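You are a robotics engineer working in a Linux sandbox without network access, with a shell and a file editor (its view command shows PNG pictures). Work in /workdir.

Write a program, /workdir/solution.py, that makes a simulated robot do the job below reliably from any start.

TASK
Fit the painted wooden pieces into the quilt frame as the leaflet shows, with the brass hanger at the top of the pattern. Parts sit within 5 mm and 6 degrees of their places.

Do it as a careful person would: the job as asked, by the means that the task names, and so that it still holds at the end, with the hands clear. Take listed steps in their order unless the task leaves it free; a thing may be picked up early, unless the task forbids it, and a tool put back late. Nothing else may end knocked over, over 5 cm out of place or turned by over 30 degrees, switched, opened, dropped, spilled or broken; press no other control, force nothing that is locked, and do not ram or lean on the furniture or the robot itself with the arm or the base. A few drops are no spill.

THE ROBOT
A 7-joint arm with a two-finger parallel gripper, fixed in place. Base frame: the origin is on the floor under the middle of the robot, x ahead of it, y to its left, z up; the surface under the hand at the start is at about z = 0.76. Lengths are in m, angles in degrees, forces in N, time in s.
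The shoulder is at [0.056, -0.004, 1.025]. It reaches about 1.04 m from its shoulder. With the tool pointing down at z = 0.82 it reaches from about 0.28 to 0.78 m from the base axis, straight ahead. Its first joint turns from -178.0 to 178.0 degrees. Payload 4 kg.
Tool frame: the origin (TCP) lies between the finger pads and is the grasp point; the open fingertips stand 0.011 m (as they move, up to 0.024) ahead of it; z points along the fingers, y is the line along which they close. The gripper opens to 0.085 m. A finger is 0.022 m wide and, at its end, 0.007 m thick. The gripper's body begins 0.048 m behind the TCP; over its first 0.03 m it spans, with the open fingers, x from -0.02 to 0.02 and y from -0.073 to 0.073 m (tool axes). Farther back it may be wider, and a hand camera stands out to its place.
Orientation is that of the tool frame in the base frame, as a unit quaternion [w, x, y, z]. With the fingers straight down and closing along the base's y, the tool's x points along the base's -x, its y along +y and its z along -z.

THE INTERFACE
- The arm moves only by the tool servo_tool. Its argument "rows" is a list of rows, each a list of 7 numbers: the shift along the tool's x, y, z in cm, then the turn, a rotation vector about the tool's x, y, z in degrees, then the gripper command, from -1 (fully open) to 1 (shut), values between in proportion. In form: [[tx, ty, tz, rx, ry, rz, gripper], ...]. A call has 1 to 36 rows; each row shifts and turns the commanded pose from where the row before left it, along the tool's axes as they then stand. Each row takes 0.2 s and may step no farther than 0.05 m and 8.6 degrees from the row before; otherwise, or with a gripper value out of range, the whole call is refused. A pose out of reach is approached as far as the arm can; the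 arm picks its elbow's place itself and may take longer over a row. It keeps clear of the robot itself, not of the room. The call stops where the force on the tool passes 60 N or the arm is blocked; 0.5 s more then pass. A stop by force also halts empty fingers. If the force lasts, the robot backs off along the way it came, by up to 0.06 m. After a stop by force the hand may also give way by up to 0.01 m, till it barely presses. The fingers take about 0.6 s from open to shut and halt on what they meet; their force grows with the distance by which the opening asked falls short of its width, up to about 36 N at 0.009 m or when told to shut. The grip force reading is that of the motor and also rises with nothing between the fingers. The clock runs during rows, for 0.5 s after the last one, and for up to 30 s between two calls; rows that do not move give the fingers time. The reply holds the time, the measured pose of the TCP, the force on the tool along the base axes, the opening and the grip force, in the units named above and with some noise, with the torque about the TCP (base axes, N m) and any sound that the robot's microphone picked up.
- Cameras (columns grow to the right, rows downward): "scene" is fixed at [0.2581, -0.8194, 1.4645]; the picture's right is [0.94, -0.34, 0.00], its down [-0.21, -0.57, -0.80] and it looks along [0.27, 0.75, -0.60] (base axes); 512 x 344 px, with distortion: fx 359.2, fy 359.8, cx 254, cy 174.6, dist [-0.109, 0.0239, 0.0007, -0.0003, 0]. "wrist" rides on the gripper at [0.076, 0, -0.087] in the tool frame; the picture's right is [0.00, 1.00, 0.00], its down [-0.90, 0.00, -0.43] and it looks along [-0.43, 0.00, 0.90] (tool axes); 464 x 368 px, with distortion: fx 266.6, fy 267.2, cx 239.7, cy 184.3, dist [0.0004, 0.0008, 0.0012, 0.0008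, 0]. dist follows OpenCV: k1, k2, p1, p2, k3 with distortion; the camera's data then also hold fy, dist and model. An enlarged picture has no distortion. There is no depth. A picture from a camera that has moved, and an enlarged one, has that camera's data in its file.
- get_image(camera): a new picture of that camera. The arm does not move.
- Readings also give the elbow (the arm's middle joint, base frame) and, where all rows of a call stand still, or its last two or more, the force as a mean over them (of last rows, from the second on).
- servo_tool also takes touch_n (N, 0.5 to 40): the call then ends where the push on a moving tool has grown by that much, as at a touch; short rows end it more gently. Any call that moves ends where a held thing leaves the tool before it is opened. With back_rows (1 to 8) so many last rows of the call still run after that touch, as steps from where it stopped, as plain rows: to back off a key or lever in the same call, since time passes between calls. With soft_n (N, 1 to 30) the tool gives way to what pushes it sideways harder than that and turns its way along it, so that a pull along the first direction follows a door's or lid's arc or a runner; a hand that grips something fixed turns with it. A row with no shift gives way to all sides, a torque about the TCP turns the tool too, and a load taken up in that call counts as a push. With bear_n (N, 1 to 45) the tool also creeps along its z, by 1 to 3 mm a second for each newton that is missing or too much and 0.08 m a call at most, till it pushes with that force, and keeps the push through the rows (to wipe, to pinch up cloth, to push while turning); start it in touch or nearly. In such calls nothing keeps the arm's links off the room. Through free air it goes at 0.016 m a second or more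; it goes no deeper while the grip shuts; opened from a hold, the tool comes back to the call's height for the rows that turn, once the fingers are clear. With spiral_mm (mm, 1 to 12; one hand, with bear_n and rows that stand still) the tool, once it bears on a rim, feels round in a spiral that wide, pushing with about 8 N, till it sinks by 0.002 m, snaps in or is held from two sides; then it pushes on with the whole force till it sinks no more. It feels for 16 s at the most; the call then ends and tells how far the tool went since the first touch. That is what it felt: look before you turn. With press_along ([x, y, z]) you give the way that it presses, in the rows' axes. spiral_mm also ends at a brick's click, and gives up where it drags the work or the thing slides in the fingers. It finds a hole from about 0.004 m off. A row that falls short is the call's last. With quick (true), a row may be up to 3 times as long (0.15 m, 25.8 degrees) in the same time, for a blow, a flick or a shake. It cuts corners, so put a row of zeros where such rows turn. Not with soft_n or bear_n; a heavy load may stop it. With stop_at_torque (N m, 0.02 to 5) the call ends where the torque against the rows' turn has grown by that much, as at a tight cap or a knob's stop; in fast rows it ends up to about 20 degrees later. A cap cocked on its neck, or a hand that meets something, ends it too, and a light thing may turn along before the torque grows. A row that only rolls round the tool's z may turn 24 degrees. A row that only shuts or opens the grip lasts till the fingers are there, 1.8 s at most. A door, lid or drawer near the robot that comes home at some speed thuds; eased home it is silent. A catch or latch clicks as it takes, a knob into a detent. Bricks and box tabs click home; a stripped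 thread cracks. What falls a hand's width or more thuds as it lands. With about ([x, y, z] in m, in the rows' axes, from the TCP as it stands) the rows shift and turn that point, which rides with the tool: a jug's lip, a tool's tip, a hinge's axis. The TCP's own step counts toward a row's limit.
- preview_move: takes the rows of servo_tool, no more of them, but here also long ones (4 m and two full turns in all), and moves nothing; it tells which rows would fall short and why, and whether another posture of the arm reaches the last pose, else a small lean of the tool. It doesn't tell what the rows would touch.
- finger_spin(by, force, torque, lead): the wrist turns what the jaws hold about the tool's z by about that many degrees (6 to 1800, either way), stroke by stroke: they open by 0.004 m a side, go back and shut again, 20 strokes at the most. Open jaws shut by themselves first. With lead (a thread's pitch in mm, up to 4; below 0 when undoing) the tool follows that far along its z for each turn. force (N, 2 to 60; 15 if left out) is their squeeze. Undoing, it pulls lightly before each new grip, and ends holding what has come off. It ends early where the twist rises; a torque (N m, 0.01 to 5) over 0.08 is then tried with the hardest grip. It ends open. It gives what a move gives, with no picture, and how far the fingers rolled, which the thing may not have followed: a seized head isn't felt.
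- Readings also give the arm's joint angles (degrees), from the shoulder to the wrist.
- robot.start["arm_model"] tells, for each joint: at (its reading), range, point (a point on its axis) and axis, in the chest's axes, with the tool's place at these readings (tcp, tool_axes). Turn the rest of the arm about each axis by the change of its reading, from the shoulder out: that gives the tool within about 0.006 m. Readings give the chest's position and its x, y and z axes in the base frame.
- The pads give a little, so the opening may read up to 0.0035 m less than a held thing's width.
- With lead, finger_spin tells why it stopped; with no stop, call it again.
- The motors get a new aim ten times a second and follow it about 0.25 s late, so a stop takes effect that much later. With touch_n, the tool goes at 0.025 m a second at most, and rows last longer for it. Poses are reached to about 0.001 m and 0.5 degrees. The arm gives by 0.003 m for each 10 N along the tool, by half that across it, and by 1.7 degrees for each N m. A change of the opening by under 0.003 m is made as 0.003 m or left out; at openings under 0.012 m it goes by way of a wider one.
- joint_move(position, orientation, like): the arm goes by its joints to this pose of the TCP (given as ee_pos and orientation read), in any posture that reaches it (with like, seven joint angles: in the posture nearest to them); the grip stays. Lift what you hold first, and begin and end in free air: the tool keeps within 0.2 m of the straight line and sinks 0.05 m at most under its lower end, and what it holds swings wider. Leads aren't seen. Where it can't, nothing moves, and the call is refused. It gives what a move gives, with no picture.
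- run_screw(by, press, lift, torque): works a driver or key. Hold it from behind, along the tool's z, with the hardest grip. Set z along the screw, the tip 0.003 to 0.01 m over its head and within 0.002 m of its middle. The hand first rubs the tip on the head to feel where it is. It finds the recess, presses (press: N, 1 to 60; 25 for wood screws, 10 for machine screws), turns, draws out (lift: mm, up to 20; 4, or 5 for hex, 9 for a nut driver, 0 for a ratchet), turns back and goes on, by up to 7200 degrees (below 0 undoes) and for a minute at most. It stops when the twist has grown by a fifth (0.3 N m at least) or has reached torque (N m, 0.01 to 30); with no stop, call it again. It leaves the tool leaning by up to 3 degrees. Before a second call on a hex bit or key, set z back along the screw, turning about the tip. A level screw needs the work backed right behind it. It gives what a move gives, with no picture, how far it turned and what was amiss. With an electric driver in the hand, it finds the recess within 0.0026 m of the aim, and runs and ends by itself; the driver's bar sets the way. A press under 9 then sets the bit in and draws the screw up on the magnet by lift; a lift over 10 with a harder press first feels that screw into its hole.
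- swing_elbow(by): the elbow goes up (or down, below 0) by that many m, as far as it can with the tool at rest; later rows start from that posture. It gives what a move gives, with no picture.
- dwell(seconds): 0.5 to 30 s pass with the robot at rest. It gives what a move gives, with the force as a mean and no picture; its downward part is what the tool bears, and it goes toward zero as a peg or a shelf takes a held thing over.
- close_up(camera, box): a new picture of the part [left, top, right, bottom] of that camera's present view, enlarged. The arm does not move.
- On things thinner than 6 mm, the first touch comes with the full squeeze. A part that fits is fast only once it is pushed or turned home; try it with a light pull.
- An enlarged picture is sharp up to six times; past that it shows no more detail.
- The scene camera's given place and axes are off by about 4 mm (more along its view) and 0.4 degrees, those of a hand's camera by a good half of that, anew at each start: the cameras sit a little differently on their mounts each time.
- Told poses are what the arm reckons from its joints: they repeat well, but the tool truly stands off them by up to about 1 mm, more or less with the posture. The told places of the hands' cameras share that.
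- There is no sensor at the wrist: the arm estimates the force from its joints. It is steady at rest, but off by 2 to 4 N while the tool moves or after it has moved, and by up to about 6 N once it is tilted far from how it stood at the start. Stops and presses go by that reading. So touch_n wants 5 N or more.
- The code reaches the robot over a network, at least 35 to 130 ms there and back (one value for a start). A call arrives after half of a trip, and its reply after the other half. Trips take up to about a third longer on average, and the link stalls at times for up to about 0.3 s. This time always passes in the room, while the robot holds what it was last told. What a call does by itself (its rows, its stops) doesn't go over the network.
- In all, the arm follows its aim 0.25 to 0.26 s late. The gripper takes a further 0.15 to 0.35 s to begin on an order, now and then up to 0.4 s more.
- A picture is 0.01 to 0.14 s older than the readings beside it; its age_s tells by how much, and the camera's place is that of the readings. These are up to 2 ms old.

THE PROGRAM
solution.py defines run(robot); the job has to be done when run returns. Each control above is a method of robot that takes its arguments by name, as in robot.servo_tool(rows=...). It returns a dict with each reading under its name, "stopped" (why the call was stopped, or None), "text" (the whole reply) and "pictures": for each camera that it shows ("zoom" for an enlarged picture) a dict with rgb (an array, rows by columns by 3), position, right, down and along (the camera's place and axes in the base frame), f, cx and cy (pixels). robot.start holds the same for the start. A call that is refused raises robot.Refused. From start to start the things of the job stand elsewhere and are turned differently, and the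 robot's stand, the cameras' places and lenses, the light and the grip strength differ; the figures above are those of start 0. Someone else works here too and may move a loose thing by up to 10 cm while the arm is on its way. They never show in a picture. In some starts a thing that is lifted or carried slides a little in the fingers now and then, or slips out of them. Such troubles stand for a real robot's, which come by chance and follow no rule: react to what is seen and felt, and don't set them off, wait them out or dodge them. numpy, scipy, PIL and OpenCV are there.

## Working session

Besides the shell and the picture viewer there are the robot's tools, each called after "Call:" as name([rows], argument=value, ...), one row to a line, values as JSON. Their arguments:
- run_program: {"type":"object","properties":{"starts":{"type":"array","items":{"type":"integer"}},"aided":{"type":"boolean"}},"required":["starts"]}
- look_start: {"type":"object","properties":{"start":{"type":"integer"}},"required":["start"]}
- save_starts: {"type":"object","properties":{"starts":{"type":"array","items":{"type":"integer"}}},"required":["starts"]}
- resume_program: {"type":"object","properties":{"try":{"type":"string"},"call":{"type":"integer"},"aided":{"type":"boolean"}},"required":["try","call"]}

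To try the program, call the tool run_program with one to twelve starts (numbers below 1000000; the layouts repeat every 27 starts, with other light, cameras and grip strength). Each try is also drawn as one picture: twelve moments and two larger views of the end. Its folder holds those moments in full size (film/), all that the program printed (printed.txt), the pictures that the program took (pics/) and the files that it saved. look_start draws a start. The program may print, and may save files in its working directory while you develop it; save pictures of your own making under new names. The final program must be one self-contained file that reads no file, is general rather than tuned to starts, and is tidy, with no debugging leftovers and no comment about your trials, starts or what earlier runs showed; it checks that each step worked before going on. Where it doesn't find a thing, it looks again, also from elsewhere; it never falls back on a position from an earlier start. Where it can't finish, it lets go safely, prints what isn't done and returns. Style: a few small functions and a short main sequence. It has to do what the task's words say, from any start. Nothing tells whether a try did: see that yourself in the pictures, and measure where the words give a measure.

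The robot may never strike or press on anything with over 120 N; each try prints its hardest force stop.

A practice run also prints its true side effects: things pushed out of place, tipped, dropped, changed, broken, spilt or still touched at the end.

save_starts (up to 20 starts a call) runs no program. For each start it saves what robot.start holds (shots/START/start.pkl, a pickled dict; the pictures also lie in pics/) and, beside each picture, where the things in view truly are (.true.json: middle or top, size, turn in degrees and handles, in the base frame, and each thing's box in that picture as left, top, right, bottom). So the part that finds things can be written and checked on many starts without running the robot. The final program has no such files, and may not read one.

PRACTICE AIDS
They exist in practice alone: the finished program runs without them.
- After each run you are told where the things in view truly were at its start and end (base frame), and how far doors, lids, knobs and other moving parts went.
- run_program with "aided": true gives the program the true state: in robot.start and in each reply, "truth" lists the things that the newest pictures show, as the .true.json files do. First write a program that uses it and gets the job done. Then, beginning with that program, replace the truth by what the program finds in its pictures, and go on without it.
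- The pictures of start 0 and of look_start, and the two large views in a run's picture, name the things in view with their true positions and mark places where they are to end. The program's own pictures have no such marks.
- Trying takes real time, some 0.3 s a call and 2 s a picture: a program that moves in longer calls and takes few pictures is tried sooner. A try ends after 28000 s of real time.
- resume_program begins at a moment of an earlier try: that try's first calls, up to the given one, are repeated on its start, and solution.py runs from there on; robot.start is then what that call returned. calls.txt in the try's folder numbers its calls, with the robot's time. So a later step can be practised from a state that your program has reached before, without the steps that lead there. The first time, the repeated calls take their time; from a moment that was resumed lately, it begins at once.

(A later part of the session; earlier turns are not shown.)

```bash
cd /workdir && ls -la . src dev runs && cat runs/009_start0/out.txt
```

```text
.:
total 76
drwxr-xr-x  9 agent agent  4096 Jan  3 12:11 .
drwxr-xr-x 22 root  root   4096 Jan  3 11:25 ..
drwxr-xr-x  2 agent agent  4096 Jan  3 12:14 dev
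drwxr-xr-x  2 agent agent  4096 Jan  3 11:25 pics
drwxr-xr-x 16 agent agent  4096 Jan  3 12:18 runs
drwxr-xr-x 39 agent agent  4096 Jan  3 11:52 shots
-rw-r--r--  1 agent agent 29485 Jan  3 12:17 solution.py
drwxr-xr-x  2 agent agent  4096 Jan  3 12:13 src
drwxr-xr-x  3 agent agent  4096 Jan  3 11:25 start0
-rw-r--r--  1 agent agent   197 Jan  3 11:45 truth.py
drwxr-xr-x  2 agent agent  4096 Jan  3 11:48 v

dev:
total 36
drwxr-xr-x 2 agent agent 4096 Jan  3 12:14 .
drwxr-xr-x 9 agent agent 4096 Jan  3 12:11 ..
-rw-r--r-- 1 agent agent 1807 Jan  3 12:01 b0.py
-rw-r--r-- 1 agent agent  344 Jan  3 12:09 data.py
-rw-r--r-- 1 agent agent  993 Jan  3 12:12 lib.py
-rw-r--r-- 1 agent agent 1703 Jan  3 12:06 mini.py
-rw-r--r-- 1 agent agent  314 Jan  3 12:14 t_board.py
-rw-r--r-- 1 agent agent 1775 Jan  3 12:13 t_find.py
-rw-r--r-- 1 agent agent 1546 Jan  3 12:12 t_frame.py

runs:
total 64
drwxr-xr-x 16 agent agent 4096 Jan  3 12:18 .
drwxr-xr-x  9 agent agent 4096 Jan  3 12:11 ..
drwxr-xr-x  3 agent agent 4096 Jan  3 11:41 002_start1
drwxr-xr-x  4 agent agent 4096 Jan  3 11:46 004_start0
drwxr-xr-x  4 agent agent 4096 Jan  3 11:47 005_start0
drwxr-xr-x  4 agent agent 4096 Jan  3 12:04 007_start0
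drwxr-xr-x  4 agent agent 4096 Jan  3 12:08 008_start1
drwxr-xr-x  4 agent agent 4096 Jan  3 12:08 008_start10
drwxr-xr-x  4 agent agent 4096 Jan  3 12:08 008_start11
drwxr-xr-x  4 agent agent 4096 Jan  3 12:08 008_start15
drwxr-xr-x  4 agent agent 4096 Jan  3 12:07 008_start20
drwxr-xr-x  4 agent agent 4096 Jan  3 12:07 008_start23
drwxr-xr-x  4 agent agent 4096 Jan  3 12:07 008_start26
drwxr-xr-x  4 agent agent 4096 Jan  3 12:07 008_start3
drwxr-xr-x  4 agent agent 4096 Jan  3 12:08 008_start8
drwxr-xr-x  4 agent agent 4096 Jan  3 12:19 009_start0

src:
total 44
drwxr-xr-x 2 agent agent  4096 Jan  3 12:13 .
drwxr-xr-x 9 agent agent  4096 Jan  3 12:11 ..
-rw-r--r-- 1 agent agent  5804 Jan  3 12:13 1_model.py
-rw-r--r-- 1 agent agent 10013 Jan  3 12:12 2_vision.py
-rw-r--r-- 1 agent agent  9231 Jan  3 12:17 3_find.py
-rw-r--r-- 1 agent agent   840 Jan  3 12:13 4_scene.py
[16.1, 38.4, -1.5, 59.8, 1.0, 81.9, 67.8]
[16.0, 39.7, -1.7, 65.0, 1.1, 75.5, 67.1]
[26.8, 39.8, 19.9, 66.3, -12.9, 75.6, -13.2]
[36.1, 43.1, 40.6, 66.2, -27.0, 79.6, -93.8]
[26.7, 40.1, 19.8, 65.7, -12.9, 76.4, -13.3]
mount [ 0.9   0.74 -1.63] [607.63 166.14 789.  ] -4.792311873442459
(0.3, 0, 0) [-0.2  0.   0.2] [0. 0. 0.]
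(0.3, 0, 0) [ 0.8 -0.6  0.1] [0. 0. 0.]
(0.3, 0, 0) [ 0.4 -0.4  0. ] [0. 0. 0.]
(0.3, 0, 0) [ 0.2 -0.4  0.1] [0. 0. 0.]
(-0.3, 0, 0) [ 0.5 -0.4  0. ] [0. 0. 0.]
(-0.3, 0, 0) [ 0.8 -0.4  0. ] [0. 0. 0.]
(-0.3, 0, 0) [ 1.1 -0.4  0. ] [0. 0. 0.]
(-0.3, 0, 0) [0.1 0.  0.1] [0. 0. 0.]
(-0.3, 0, 0) [ 0.4 -0.1  0.1] [0. 0. 0.]
(0, 0.3, 0) [ 0.4 -0.4  0. ] [0. 0. 0.]
(0, 0.3, 0) [ 0.4 -0.7  0.1] [0. 0. 0.]
(0, 0.3, 0) [0.8 0.3 0. ] [0. 0. 0.]
(0, 0.3, 0) [ 0.8 -0.2 -0.1] [0. 0. 0.]
(0, -0.3, 0) [0.9 0.1 0. ] [0. 0. 0.]
(0, -0.3, 0) [0.9 0.4 0. ] [0. 0. 0.]
(0, -0.3, 0) [ 0.6 -0.6  0.3] [0. 0. 0.]
(0, -0.3, 0) [ 0.6 -0.1  0.4] [0. 0. 0.]
(0, 0, -10) [ 0.6  0.1 -0. ] [0.12 0.11 0.  ]
(0, 0, -10) [ 0.1  0.3 -0.8] [0.   0.11 0.  ]
(0, 0, -2) [ 0.5  0.4 -0.7] [0.   0.11 0.  ]
(0, 0, -2) [0.5 0.2 0.2] [0.12 0.11 0.  ]
(0, 0, 0) [0.5 0.2 0.1] [0. 0. 0.]
(0, 0, 24) [-0.  -0.4  0. ] [ 0.   -0.    0.11]
(0, 0, -24) [ 0.8 -0.5  0.6] [ 0.11 -0.   -0.  ]
(2, 0, 0) [ 0.4 -0.4 -0.3] [0.   0.11 0.  ]
(-2, 0, 0) [0.7 0.7 0.2] [ 0.11 -0.    0.11]
(0, 2, 0) [-0.2 -0.1 -0.1] [ 0.   -0.    0.11]
(0, -2, 0) [0.5 0.4 0.3] [ 0.11 -0.   -0.  ]
[594.43 318.04 779.  ] -4.77809101210654 [0.56]
go [-0.73 -0.64 -0.2 ] [ 0.    0.11 -0.04] [0.9, 1.1, 0.0] 0.0389 0.0 None
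go [ 0.47 -0.04  0.  ] [ 0.    0.   -0.04] [0.9, 1.6, 0.0] 0.0389 0.1 None
go [-0.33  0.46  0.2 ] [ 0.    0.   -0.04] [1.3, 0.1, -0.6] 0.0389 0.1 None
go [0.37 0.36 0.3 ] [ 0.11 -0.   -0.04] [-0.4, -0.3, 2.5] 0.0257 35.8 None
go [-0.53 -0.34 -1.1 ] [ 0.    0.   -0.04] [1.6, -0.5, -4.0] 0.0257 35.9 None
go [0.26 0.01 0.6 ] [ 0.11 -0.   -0.02] [0.6, 0.9, -2.3] 0.0257 35.6 None
go [ 0.56 -0.09  0.3 ] [ 0.    0.   -0.02] [1.2, 1.0, -0.6] 0.0257 35.7 None
go [ 0.16 -0.19  0.1 ] [ 0.11 -0.   -0.02] [0.8, 1.4, -1.5] 0.0257 35.9 None
go [-0.24 -0.09 -0.2 ] [ 0.    0.   -0.02] [0.8, -0.9, 0.8] 0.0257 36.0 None
go [-0.3  -2.76 -0.3 ] [-0.46  0.02 -0.14] [-1.3, -5.1, 0.8] 0.0257 35.7 None
go [ 0.4   2.14 -0.2 ] [ 0.11 -0.12  0.44] [0.3, -1.7, -1.4] 0.0348 0.2 None
go [0.   0.44 0.  ] [ 0.22 -0.24 -0.14] [0.8, 0.2, -2.6] 0.0343 0.0 None
```

```bash
cd /workdir && cat src/1_model.py src/2_vision.py
```

```text
"""Fit the painted wooden pieces into the quilt frame, step by step as the leaflet shows."""
import itertools
from collections import namedtuple

import cv2
import numpy as np
from scipy.spatial.transform import Rotation

# ---------------------------------------------------------------- the job and the hand

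CELL = 0.026
DESK_Z, BOARD_Z, FLOOR_Z, RIM_Z = 0.760, 0.772, 0.789, 0.795
BOARD_HALF = np.array([0.15, 0.385, 0.006])
FRAME_HALF, TRAY_HALF = 0.111, 0.092

# The leaflet's steps: colour, length in cells, height, middle in cells (toward the hanger,
# to the left) and the side of the frame that the piece is laid against.
TOP, LEFT, BOTTOM, RIGHT = (1, 0), (0, 1), (-1, 0), (0, -1)
LEAFLET = [
    ("long brown strip", "brown", 7, 0.014, (0, 3), LEFT),
    ("short brown strip", "brown", 6, 0.014, (-3, -0.5), BOTTOM),
    ("long cream strip", "cream", 6, 0.014, (0.5, -3), RIGHT),
    ("short cream strip", "cream", 5, 0.014, (3, 0), TOP),
    ("long blue strip", "blue", 5, 0.021, (0, 2), LEFT),
    ("short blue strip", "blue", 4, 0.021, (-2, -0.5), BOTTOM),
    ("long orange strip", "orange", 4, 0.021, (0.5, -2), RIGHT),
    ("short orange strip", "orange", 3, 0.021, (2, 0), TOP),
    ("long teal strip", "teal", 3, 0.031, (0, 1), LEFT),
    ("short teal strip", "teal", 2, 0.031, (-1, -0.5), BOTTOM),
    ("long yellow strip", "yellow", 2, 0.031, (0.5, -1), RIGHT),
    ("short yellow strip", "yellow", 1, 0.031, (1, 0), TOP),
    ("red center block", "red", 1, 0.040, (0, 0), LEFT),
]

UP = np.array([0.0, 0.0, 1.0])
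DOWN = np.diag([-1.0, 1.0, -1.0])
SIGNS = np.array(list(itertools.product((-1, 1), repeat=3)), float)
Box = namedtuple("Box", "pose half")


def turn(axis, degrees):
    """Rotation about a unit vector, or about the axis named 'x', 'y' or 'z'."""
    axis = np.eye(3)["xyz".index(axis)] if isinstance(axis, str) else np.asarray(axis, float)
    return Rotation.from_rotvec(axis * np.radians(degrees)).as_matrix()


def pose(position=(0, 0, 0), rotation=np.eye(3)):
    result = np.eye(4)
    result[:3, :3], result[:3, 3] = rotation, position
    return result


def inverse(p):
    return pose(-p[:3, :3].T @ p[:3, 3], p[:3, :3].T)


def shifted(p, shift):
    return pose(p[:3, 3] + shift, p[:3, :3])


def apply(p, points):
    return np.asarray(points, float) @ p[:3, :3].T + p[:3, 3]


def heading(vector):
    return np.degrees(np.arctan2(vector[1], vector[0]))


def wrap(degrees, period=360):
    return (degrees + period / 2) % period - period / 2


def rotation_vector(rotation):
    return Rotation.from_matrix(rotation).as_rotvec()


def corners(box):
    return apply(box.pose, SIGNS * box.half)


def span(base, xs, ys, zs):
    """The box that covers these ranges of the axes of the pose `base`."""
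    ranges = np.array([xs, ys, zs], float)
    return Box(base @ pose(ranges.mean(1)), abs(ranges[:, 1] - ranges[:, 0]) / 2)


def gaps(first, second):
    """Clearance between each box of one list and each of another; below 0 where they overlap."""
    pa, ha = (np.array(x)[:, None] for x in zip(*first))
    pb, hb = (np.array(x)[None] for x in zip(*second))
    ra, rb = np.broadcast_arrays(pa[..., :3, :3].swapaxes(-1, -2), pb[..., :3, :3].swapaxes(-1, -2))
    crossed = np.cross(ra[..., :, None, :], rb[..., None, :, :]).reshape(*ra.shape[:2], 9, 3)
    length = np.linalg.norm(crossed, axis=-1, keepdims=True)
    axes = np.concatenate([ra, rb, np.where(length > 1e-3, crossed / (length + 1e-12), UP)], 2)
    apart = abs(axes @ (pb[..., :3, 3:] - pa[..., :3, 3:]))
    for r, h in ((ra, ha), (rb, hb)):
        apart = apart - abs(axes @ r.swapaxes(-1, -2)) @ h[..., None]
    return apart.max((-1, -2))


def tip_ahead(opening):
    """How far the fingertips stand ahead of the TCP: they swing on 57 mm links."""
    return 0.0242 - 0.057 + np.sqrt(0.057 ** 2 - (opening / 2 - 0.0055) ** 2)


def hand_boxes(tool, opening):
    """The hand's bulk: the two fingertips first, then links, body, camera and wrist."""
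    tip, y = tip_ahead(opening), opening / 2
    finger = [((-0.011, 0.011), (y, y + 0.0075), (tip - 0.021, tip)),
              ((-0.011, 0.011), (y, y + 0.014), (tip - 0.036, tip - 0.021)),
              ((-0.014, 0.014), (y, y + 0.032), (-0.075, tip - 0.036)),
              ((-0.020, 0.020), (y, y / 2 + 0.052), (-0.075, tip - 0.056))]
    body = [((-0.020, 0.020), (-0.073, 0.073), (-0.100, -0.052)),
            ((-0.040, 0.040), (-0.040, 0.040), (-0.130, -0.075)),
            ((-0.066, 0.000), (-0.020, 0.020), (-0.135, -0.080)),
            ((0.060, 0.105), (-0.020, 0.020), (-0.135, -0.078)),
            ((0.000, 0.090), (-0.050, 0.050), (-0.200, -0.130)),
            ((-0.048, 0.048), (-0.048, 0.048), (-0.360, -0.130))]
    boxes = [span(tool, xs, side * np.array(ys), zs) for xs, ys, zs in finger for side in (1, -1)]
    return boxes + [span(tool, *ranges) for ranges in body]


class Piece:
    """A wooden piece: x runs along it, z is its height as it lies in the frame."""

    def __init__(self, name, colour, cells, height, middle, side):
        self.name, self.colour = name, colour
        self.half = np.array([cells * CELL, CELL, height]) / 2
        self.outward = np.array([*side, 0.0])
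        self.place = pose([middle[0] * CELL, middle[1] * CELL, height / 2], turn("z", heading(side) - 90))
        self.pose = None
        self.seated = False

    @property
    def box(self):
        return Box(self.pose, self.half)


def frame_boxes(frame):
    """Base and rails; the frame's pose is the middle of its floor, with x toward the hanger."""
    out, rail, up = (-FRAME_HALF, FRAME_HALF), (TRAY_HALF, FRAME_HALF), (0, RIM_Z - FLOOR_Z)
    rails = [span(frame @ pose(rotation=turn("z", a)), rail, out, up) for a in (0, 90, 180, 270)]
    return [span(frame, out, out, (BOARD_Z - FLOOR_Z, 0))] + rails


# ---------------------------------------------------------------- pictures

# Hue in degrees and saturation of each paint, as the ranges in which it is fully believed.
PAINT = {"brown": ((12, 27), (0.30, 0.58)), "cream": ((-60, 300), (0.0, 0.26)),
         "blue": ((215, 232), (0.40, 0.95)), "orange": ((17, 36), (0.52, 1.0)),
         "teal": ((168, 194), (0.42, 1.0)), "yellow": ((40, 61), (0.45, 1.0)),
         "red": ((-8, 10), (0.50, 1.0))}
Edges = namedtuple("Edges", "points along face1 face2 weight line")


def window(values, low, high, soft):
    return np.clip(1 + np.minimum(values - low, high - values) / soft, 0, 1)


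def sample(image, pixels):
    flat = np.ascontiguousarray(pixels, np.float32).reshape(-1, 2)
    rows = np.resize(flat, (len(flat) // 1024 + 1, 1024, 2))
    values = cv2.remap(image, rows, None, cv2.INTER_LINEAR)
    return values.reshape(-1, *image.shape[2:])[:len(flat)].reshape(pixels.shape[:-1] + image.shape[2:])


class View:
    """A picture with its camera, its edge strengths and the part that the hand leaves free."""

    def __init__(self, picture, hand=(), mount=np.eye(4), balance=np.ones(3)):
        self.rgb, self.balance = picture["rgb"], balance
        axes = np.array([picture["right"], picture["down"], picture["along"]]).T
        self.told = pose(picture["position"], Rotation.from_matrix(axes).as_matrix())
        self.camera = self.told @ mount
        self.focal = np.array([picture["f"], picture.get("fy", picture["f"])])
        self.middle = np.array([picture["cx"], picture["cy"]])
        self.dist = picture.get("dist", np.zeros(5))
        lab = cv2.cvtColor(cv2.GaussianBlur(self.rgb.astype(np.float32) / 255, (0, 0), 0.6), cv2.COLOR_RGB2Lab)
        gx, gy = (cv2.Scharr(lab, -1, *d, scale=1 / 32) for d in ((1, 0), (0, 1)))
        self.tensor = np.dstack([(gx * gx).sum(2), (gx * gy).sum(2), (gy * gy).sum(2)])
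        self.free = np.zeros(self.rgb.shape[:2], np.float32)
        self.free[3:-3, 3:-3] = 1
        for box in hand[:8]:
            outline = cv2.convexHull(self.project(corners(box)).round().astype(np.int32))
            cv2.fillConvexPoly(self.free, outline, 0)
        if hand:
            self.free[-16:] = 0
        self.free = cv2.erode(self.free, np.ones((7, 7)))
        self.paints = {}

    def project(self, points):
        local = (points - self.camera[:3, 3]) @ self.camera[:3, :3]
        x, y = np.moveaxis(local[..., :2] / np.maximum(local[..., 2:], 0.005), -1, 0)
        k1, k2, p1, p2, k3 = self.dist
        r2 = np.minimum(x * x + y * y, 1.5)
        gain = 1 + r2 * (k1 + r2 * (k2 + r2 * k3)) + 2 * (p1 * np.clip(y, -2, 2) + p2 * np.clip(x, -2, 2))
        return np.stack([x * gain + p2 * r2, y * gain + p1 * r2], -1) * self.focal + self.middle

    def sees(self, points):
        return sample(self.free, self.project(points))

    def paint(self, colour):
        """Two maps: whether a pixel may be of this paint, and how strongly it stands out as such."""
        if colour not in self.paints:
            rgb = cv2.GaussianBlur(self.rgb.astype(np.float32) / 255, (0, 0), 0.8)
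            hue, sat, value = cv2.split(cv2.cvtColor((rgb / self.balance).astype(np.float32), cv2.COLOR_RGB2HSV))
            hues, sats = PAINT[colour]
            may = window((hue + 60) % 360 - 60, *hues, 7) * window(sat, *sats, 0.14)
            may *= window(value, 0.12, 0.62 if colour == "brown" else 2, 0.15)
            strength = {"brown": np.clip(2.2 * (0.85 - value), 0, 1), "cream": np.clip(2 * value - 0.9, 0, 1),
                        "orange": 2 * sat * value - 0.3}.get(colour, 1)
            self.paints[colour] = np.dstack([may, may * strength]).astype(np.float32)
        return self.paints[colour]


def hidden(points, eye, boxes):
    """Which points lie behind one of the boxes, seen from the eye."""
    result = np.zeros(points.shape[:-1], bool)
    for box in boxes:
        start = (eye - box.pose[:3, 3]) @ box.pose[:3, :3]
        rays = (points - eye) @ box.pose[:3, :3] + 1e-12
        a, b = (-box.half - start) / rays, (box.half - start) / rays
        enter, leave = np.minimum(a, b).max(-1), np.maximum(a, b).min(-1)
        result |= (enter < leave - 0.002) & (enter < 0.99) & (leave > 0)
    return result


def box_edges(half, spacing=0.014):
    rows = []
    for line, (a, sb, sc) in enumerate(itertools.product(range(3), (-1, 1), (-1, 1))):
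        along, face1, face2 = np.roll(np.eye(3), -a, 0) * [[1], [sb], [sc]]
        count = max(4, int(2 * half[a] / spacing))
        for t in np.linspace(-1, 1, count) * (1 - 1.2 / count):
            rows.append(((t * along + face1 + face2) * half, along, face1, face2, (4 / count) ** 0.4, line))
    return Edges(*map(np.array, zip(*rows)))


def frame_edges():
    """The rails' outer and inner rims, and the foot of their inner walls."""
    rows = []
    for side in range(4):
        out, along, _ = turn("z", 90 * side).T
        rim = UP * (RIM_Z - FLOOR_Z)
        for t in np.linspace(-0.95, 0.95, 30):
            rows += [((out + t * along) * FRAME_HALF + rim, along, UP, out, 1, 3 * side),
                     ((out + t * along) * TRAY_HALF + rim, along, UP, -out, 1, 3 * side + 1),
                     ((out + t * along) * TRAY_HALF, along, -UP, -out, 1, 3 * side + 2)]
    return Edges(*map(np.array, zip(*rows)))


def match_edges(view, edges, poses, reach, colour=None, blockers=(), crease=0.4):
    """Search the picture for each visible edge point of a model, at each of several poses.

    Gives per point: the pose and point it belongs to, its place, its pixel shift per metre
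    across the edge, the offset found in pixels, how clear the edge is, and its weight."""
    eye, axes = view.camera[:3, 3], view.camera[:3, :3]
    rotations = poses[:, :3, :3].swapaxes(1, 2)
    points = edges.points @ rotations + poses[:, None, :3, 3]
    to_eye = np.einsum("hij,hj->hi", rotations, eye - poses[:, :3, 3])[:, None] - edges.points
    front1, front2 = (to_eye * edges.face1).sum(-1) > 0, (to_eye * edges.face2).sum(-1) > 0
    weight = np.where(front1 & front2, crease, 1.0 * (front1 | front2)) * edges.weight
    h, n = np.nonzero(weight)
    keep = (view.sees(points[h, n]) > 0.99) & ~hidden(points[h, n], eye, blockers)
    h, n = h[keep], n[keep]
    points, outline = points[h, n], front1[h, n] != front2[h, n]

    pixels = view.project(points)
    local = (points - eye) @ axes
    tangent = view.project(points + 0.001 * np.einsum("ni,nij->nj", edges.along[n], rotations[h])) - pixels
    length = np.linalg.norm(tangent, axis=1, keepdims=True) + 1e-9
    tangent /= length
    normal = tangent[:, ::-1] * [1, -1]
    slope = np.c_[normal, -(normal * local[:, :2]).sum(1) / local[:, 2]] @ axes.T * view.focal[0] / local[:, 2:]
    away = np.einsum("ni,nij->nj", (edges.face1 + edges.face2)[n], rotations[h])
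    flip = np.where((slope * away).sum(1, keepdims=True) < 0, -1, 1)
    normal, slope = normal * flip, slope * flip

    steps = np.arange(-reach - 1, reach + 2)
    spots = pixels[:, None] + steps[:, None] * normal[:, None]
    tensor = sum(sample(view.tensor, spots + t * tangent[:, None]) for t in (-1.5, 1.5)) / 2
    across = (tensor * np.c_[normal[:, 0] ** 2, 2 * normal.prod(1), normal[:, 1] ** 2][:, None]).sum(-1)
    strength = np.sqrt(abs(across)) - 0.6 * np.sqrt(abs(tensor[..., 0] + tensor[..., 2] - across))
    before, at, after = strength[:, :-2], strength[:, 1:-1], strength[:, 2:]
    clear = np.maximum(at, 0) ** 2 / (at ** 2 + 2.0 ** 2) * ((at >= before) & (at >= after))
    if colour:
        inside, outside = (sample(view.paint(colour), spots[:, 1:-1] + t * normal[:, None]) for t in (-2, 2.5))
        leaves = np.clip(0.6 + 2 * (inside[..., 1] - outside[..., 1]), 0.5, 1)
        clear *= (0.2 + 0.8 * inside[..., 0]) * np.where(outline[:, None], leaves, outside[..., 0])
    best = np.argmax(clear * np.exp(-0.5 * (steps[1:-1] / reach) ** 2), 1)
    before, at, after, clear = (x[np.arange(len(best)), best] for x in (before, at, after, clear))
    offset = steps[best + 1] + np.clip(0.5 * (after - before) / (2 * at - before - after + 1e-6), -0.5, 0.5)
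    upright = np.minimum(1, length[:, 0] * local[:, 2] / (0.0005 * view.focal[0]))
    return h, n, points, slope, offset, clear, weight[h, n] * upright


def fit(views, edges, poses, freedom, reaches, axes=np.eye(3), **matching):
    """Slide each pose onto the edges in the views. `freedom` is how far it may shift (m) and
    turn (rad) in the given axes. Gives the poses, their scores (0 to 1) and the weight seen."""
    start, poses = np.array(poses), np.array(poses)
    count, basis = len(poses), np.kron(np.eye(2), axes)
    prior = basis @ (np.eye(6) / np.broadcast_to(freedom, (count, 6))[:, None] ** 2) @ basis.T
    for step, reach in enumerate(reaches):
        found = [match_edges(view, edges, poses, reach, **matching) for view in views]
        h, n, points, slope, offset, clear, weight = map(np.concatenate, zip(*found))
        if step == len(reaches) - 1:
            break
        rows = np.c_[slope, np.cross(points - poses[h, :3, 3], slope)]
        moved = np.c_[poses[:, :3, 3] - start[:, :3, 3],
                      rotation_vector(poses[:, :3, :3] @ start[:, :3, :3].swapaxes(1, 2))]
        change = np.zeros((count, 6))
        for scale in (reach, 0.3 * reach):
            w = weight * clear / (1 + ((offset - (rows * change[h]).sum(1)) / scale) ** 2) / scale
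            terms = (rows * w[:, None])[:, :, None] * np.c_[rows, offset][:, None]
            sums = np.stack([np.bincount(h, t, count) for t in terms.reshape(-1, 42).T], 1).reshape(count, 6, 7)
            change = np.linalg.solve(sums[..., :6] + prior, sums[..., 6:] - prior @ moved[..., None])[..., 0]
        poses[:, :3, 3] += change[:, :3]
        poses[:, :3, :3] = Rotation.from_rotvec(change[:, 3:]).as_matrix() @ poses[:, :3, :3]
    seen = np.bincount(h, weight, count)
    scores = np.bincount(h, weight * clear * np.exp(-0.5 * (offset / 0.8) ** 2), count) / (seen + 4)
    return poses, scores, seen
```

```bash
cd /workdir && cat src/3_find.py src/4_scene.py
```

```text
# ---------------------------------------------------------------- finding things

FLAT = (0.03, 0.03, 1e-5, 1e-5, 1e-5, 0.5)
FREE = (0.03, 0.03, 0.01, 0.3, 0.3, 0.5)
FACES_UP = (np.eye(3), turn("x", 90), turn("y", 90))


def ground_grid(base, xs, ys, step, z):
    x, y = np.meshgrid(np.arange(*xs, step), np.arange(*ys, step), indexing="ij")
    points = apply(base, np.dstack([x, y, 0 * x]))
    points[..., 2] = z
    return points


def best_matches(picture, step, template, reach, angles, count):
    """Cells and angles at which template(x, y), a map of weights, fits a plan view best."""
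    x, y = np.meshgrid(*[np.arange(-int(reach / step), int(reach / step) + 1) * step] * 2, indexing="ij")
    scores = []
    for a in np.radians(angles):
        weights = template(x * np.cos(a) + y * np.sin(a), y * np.cos(a) - x * np.sin(a))
        scores.append(cv2.filter2D(picture, -1, weights.astype(np.float32), borderType=cv2.BORDER_CONSTANT))
    best, angle, matches = np.max(scores, 0), np.argmax(scores, 0), []
    for _ in range(count):
        cell = np.unravel_index(best.argmax(), best.shape)
        matches.append((best[cell], cell, angles[angle[cell]]))
        cv2.circle(best, (int(cell[1]), int(cell[0])), int(0.022 / step), -1e9, -1)
    return matches


def wood_map(views, points):
    """Plan view: 1 on wood, -1 on grey and 0 where nothing was seen."""
    total, seen = 0, 1e-3
    for view in views:
        red, _, blue = np.moveaxis(sample(view.rgb, view.project(points)) / view.balance, -1, 0)
        total += view.sees(points) * np.clip(((red - blue) / (red + blue + 10) - 0.17) / 0.07, -1, 1)
        seen += view.sees(points)
    return (total / seen).astype(np.float32)


def spot_board(view):
    """Rough pose of the board: grey on wood, with the frame on its left half and x to the back."""
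    def template(x, y):
        on = (abs(x) < BOARD_HALF[0]) & (abs(y) < BOARD_HALF[1])
        around = (abs(x) < BOARD_HALF[0] + 0.04) & (abs(y) < BOARD_HALF[1] + 0.04)
        frame = (abs(x) < FRAME_HALF) & (abs(y - BOARD_HALF[1] / 2 + 0.02) < FRAME_HALF)
        return np.where(on, 2 * frame - 1, 1.5 * around)

    points = ground_grid(np.eye(4), (-0.2, 1.2), (-1.1, 1.1), 0.005, BOARD_Z)
    wood = wood_map([view], points)
    patches = cv2.morphologyEx(np.uint8(wood > 0), cv2.MORPH_OPEN, np.ones((3, 3)))
    outline = max(cv2.findContours(patches, cv2.RETR_EXTERNAL, cv2.CHAIN_APPROX_SIMPLE)[0], key=cv2.contourArea)
    wood *= cv2.fillConvexPoly(np.zeros_like(wood), cv2.convexHull(outline), 1)
    (_, cell, angle), = best_matches(wood, 0.005, template, 0.47, np.arange(-100, 101, 2), 1)
    return pose(points[cell], turn("z", angle))


def fit_board(views, board):
    edges = box_edges(BOARD_HALF)
    edges = Edges(*(x[edges.points[:, 2] > 0.005] for x in edges))
    top = pose(-UP * BOARD_HALF[2])
    starts = [board @ pose((x, y, 0)) @ top for x in (-0.012, 0, 0.012) for y in (-0.012, 0, 0.012)]
    poses, scores, _ = fit(views, edges, starts, FLAT, (12, 8, 5, 3, 2, 2))
    return poses[scores.argmax()] @ inverse(top)


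def spot_frame(views, board):
    """The frame, a wooden square on the board, turned so that x points to its hanger."""
    def template(x, y):
        size = np.maximum(abs(x), abs(y))
        return np.where(size < FRAME_HALF, 1, -2 * (size < FRAME_HALF + 0.02))

    points = ground_grid(board, (-0.16, 0.16), (-0.4, 0.4), 0.004, RIM_Z)
    (_, cell, angle), = best_matches(wood_map(views, points), 0.004, template, 0.19, np.arange(0, 90, 3), 1)
    frame = pose([*points[cell][:2], FLOOR_Z], board[:3, :3] @ turn("z", angle))
    starts = [frame @ pose((x, y, 0)) for x in (-0.008, 0, 0.008) for y in (-0.008, 0, 0.008)]
    poses, scores, _ = fit(views, frame_edges(), starts, FLAT, (8, 5, 3, 2, 2), crease=0)
    turned = [poses[scores.argmax()] @ pose(rotation=turn("z", a)) for a in (0, 90, 180, 270)]
    return max(turned, key=lambda f: brass_beyond(views, f)), scores.max()


def calibrate(views, frame):
    """Where the hand's camera truly sits, from views of the frame taken all around it."""
    edges, found = frame_edges(), np.zeros(11)
    prior = np.diag(1 / np.array([1, 1, 1] + [0.001] * 3 + [0.0015] * 3 + [0.5, 0.5]) ** 2)
    for reach in (8, 6, 4, 3, 2, 2, 2):
        mount = pose(found[3:6], Rotation.from_rotvec(found[6:9]).as_matrix())
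        fitted = pose(frame[:3, 3] + [*found[:2], 0], turn("z", np.degrees(found[2])) @ frame[:3, :3])
        normal, wish = prior.copy(), -prior @ found
        for view in views:
            view.camera = view.told @ mount
            eye, axes = view.camera[:3, 3], view.camera[:3, :3]
            _, n, points, slope, offset, clear, weight = match_edges(view, edges, fitted[None], reach, crease=0)
            blur = np.eye(2)[np.minimum(edges.line[n] % 3, 1)]
            rows = np.c_[slope[:, :2], np.cross(points - fitted[:3, 3], slope)[:, 2],
                         -slope @ axes, -np.cross(points - eye, slope) @ axes, blur]
            offset = offset - blur @ found[9:]
            w = weight * clear / (1 + (offset / (0.3 * reach)) ** 2)
            normal += rows.T @ (rows * w[:, None])
            wish += rows.T @ (w * offset)
        found += np.linalg.solve(normal, wish)
    return mount, fitted


def brass_beyond(views, frame):
    """How much of a brass loop shows outside the rail that the frame's x points to."""
    points = ground_grid(frame, (FRAME_HALF + 0.003, FRAME_HALF + 0.036), (-0.026, 0.026), 0.001, FLOOR_Z - 0.008)
    brass, seen = 0, 1
    for view in views:
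        rgb = (sample(view.rgb, view.project(points)) / view.balance / 255).astype(np.float32)
        hue, sat, _ = cv2.split(cv2.cvtColor(rgb, cv2.COLOR_RGB2HSV))
        brass += (view.sees(points) * window(hue, 35, 60, 4) * window(sat, 0.35, 1, 0.1)).sum()
        seen += view.sees(points).sum()
    return brass / seen


def spot_piece(views, piece, points, step, count):
    """Places in a plan view, with headings, where the piece's paint stands out in its shape."""
    def template(x, y):
        outside = np.maximum(abs(x) - piece.half[0], abs(y) - piece.half[1])
        inner, ring = outside < 0, (outside > 0.003) & (outside < 0.014)
        return inner / inner.sum() - ring / ring.sum()

    seen = [view.sees(points) for view in views]
    paint = sum(s * sample(v.paint(piece.colour)[..., 1], v.project(points)) for s, v in zip(seen, views))
    paint = paint / (sum(seen) + 0.01)
    matches = best_matches(paint, step, template, piece.half[0] + 0.025, np.arange(0, 180, 7.5), count)
    base = heading(points[1, 0] - points[0, 0])
    return [(points[cell], base + angle) for score, cell, angle in matches if score > 0.06]


def underside(box):
    return box.pose[2, 3] - abs(box.pose[2, :3]) @ box.half


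def resting(half, position, rotation, support):
    return pose([*position[:2], support + abs(rotation[2]) @ half], rotation)


def levelled(rotation):
    """The nearest rotation with a face down, and how many degrees away it is."""
    axis = abs(rotation[2]).argmax()
    normal = rotation[:, axis] * np.sign(rotation[2, axis])
    pivot, tilt = np.cross(normal, UP), np.degrees(np.arccos(min(1, normal[2])))
    return turn(pivot / (np.linalg.norm(pivot) + 1e-12), tilt) @ rotation, tilt


def guesses(piece, position, yaw, support):
    """Ways in which the piece may lie about a place: on any face, or leaning."""
    stubby = piece.half[0] < 0.03
    leans = [np.eye(3)] + [turn("x", a) for a in (-30, 30)]
    leans += [turn("y", s * np.degrees(0.007 / max(piece.half[0], 0.02))) for s in (-1, 1)]
    yaws = yaw + (np.arange(0, 180, 22.5) if stubby else np.array([-4, 4]))
    return [resting(piece.half, position, turn("z", a) @ lean @ face, support)
            for a in yaws for lean in leans for face in FACES_UP[:3 if stubby else 2]]


def fit_piece(views, piece, starts, scene):
    """The best pose near the starts that keeps out of other things, and its score."""
    edges, solids = box_edges(piece.half), scene.solids(piece)
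    poses, scores, _ = fit(views, edges, starts, FREE, (9, 6, 4, 3, 2), colour=piece.colour)
    poses = poses[np.argsort(-scores)[:8]]
    flat = [resting(piece.half, p[:3, 3], levelled(p[:3, :3])[0], scene.support(p[:3, 3])) for p in poses]
    near = [b for b, gap in zip(solids, gaps([Box(p, piece.half) for p in poses], solids).min(0)) if gap < 0.03]
    poses, scores, _ = fit(views, edges, [*flat, *poses], [FLAT] * len(flat) + [FREE] * len(poses),
                           (4, 3, 2, 2, 2), colour=piece.colour, blockers=near)
    overlap = -gaps([Box(p, piece.half) for p in poses], solids).min(1)
    scores *= np.repeat([1, 0.92], len(flat)) * window(overlap, -1, 0.002, 0.01)
    return poses[scores.argmax()], scores.max()


def search_piece(views, piece, scene, area):
    """Look for the piece all over an area, given as a grid of points 3 mm apart."""
    found = [(None, 0)]
    for position, yaw in spot_piece(views, piece, area, 0.003, 4):
        seeing = [view for view in views if view.sees(position[None])[0] > 0.5]
        if seeing:
            found.append(fit_piece(seeing, piece, guesses(piece, position, yaw, scene.support(position)), scene))
    return max(found, key=lambda f: f[1])


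class Scene:
    """What is known of the desk: board, frame, pieces and the tall things behind the board."""

    def __init__(self, board):
        self.board, self.frame = board, None
        self.pieces = [Piece(*row) for row in LEAFLET]

    def support(self, point):
        if self.frame is not None and (abs(apply(inverse(self.frame), point)[:2]) < TRAY_HALF).all():
            return FLOOR_Z
        return BOARD_Z if (abs(apply(inverse(self.board), point)[:2]) < BOARD_HALF[:2]).all() else DESK_Z

    def solids(self, without=None):
        boxes = [span(np.eye(4), (-2, 2), (-2, 2), (0, DESK_Z)), Box(shifted(self.board, -UP * BOARD_HALF[2]), BOARD_HALF)]
        boxes += frame_boxes(self.frame) if self.frame is not None else []
        return boxes + [p.box for p in self.pieces if p is not without and p.pose is not None]
```

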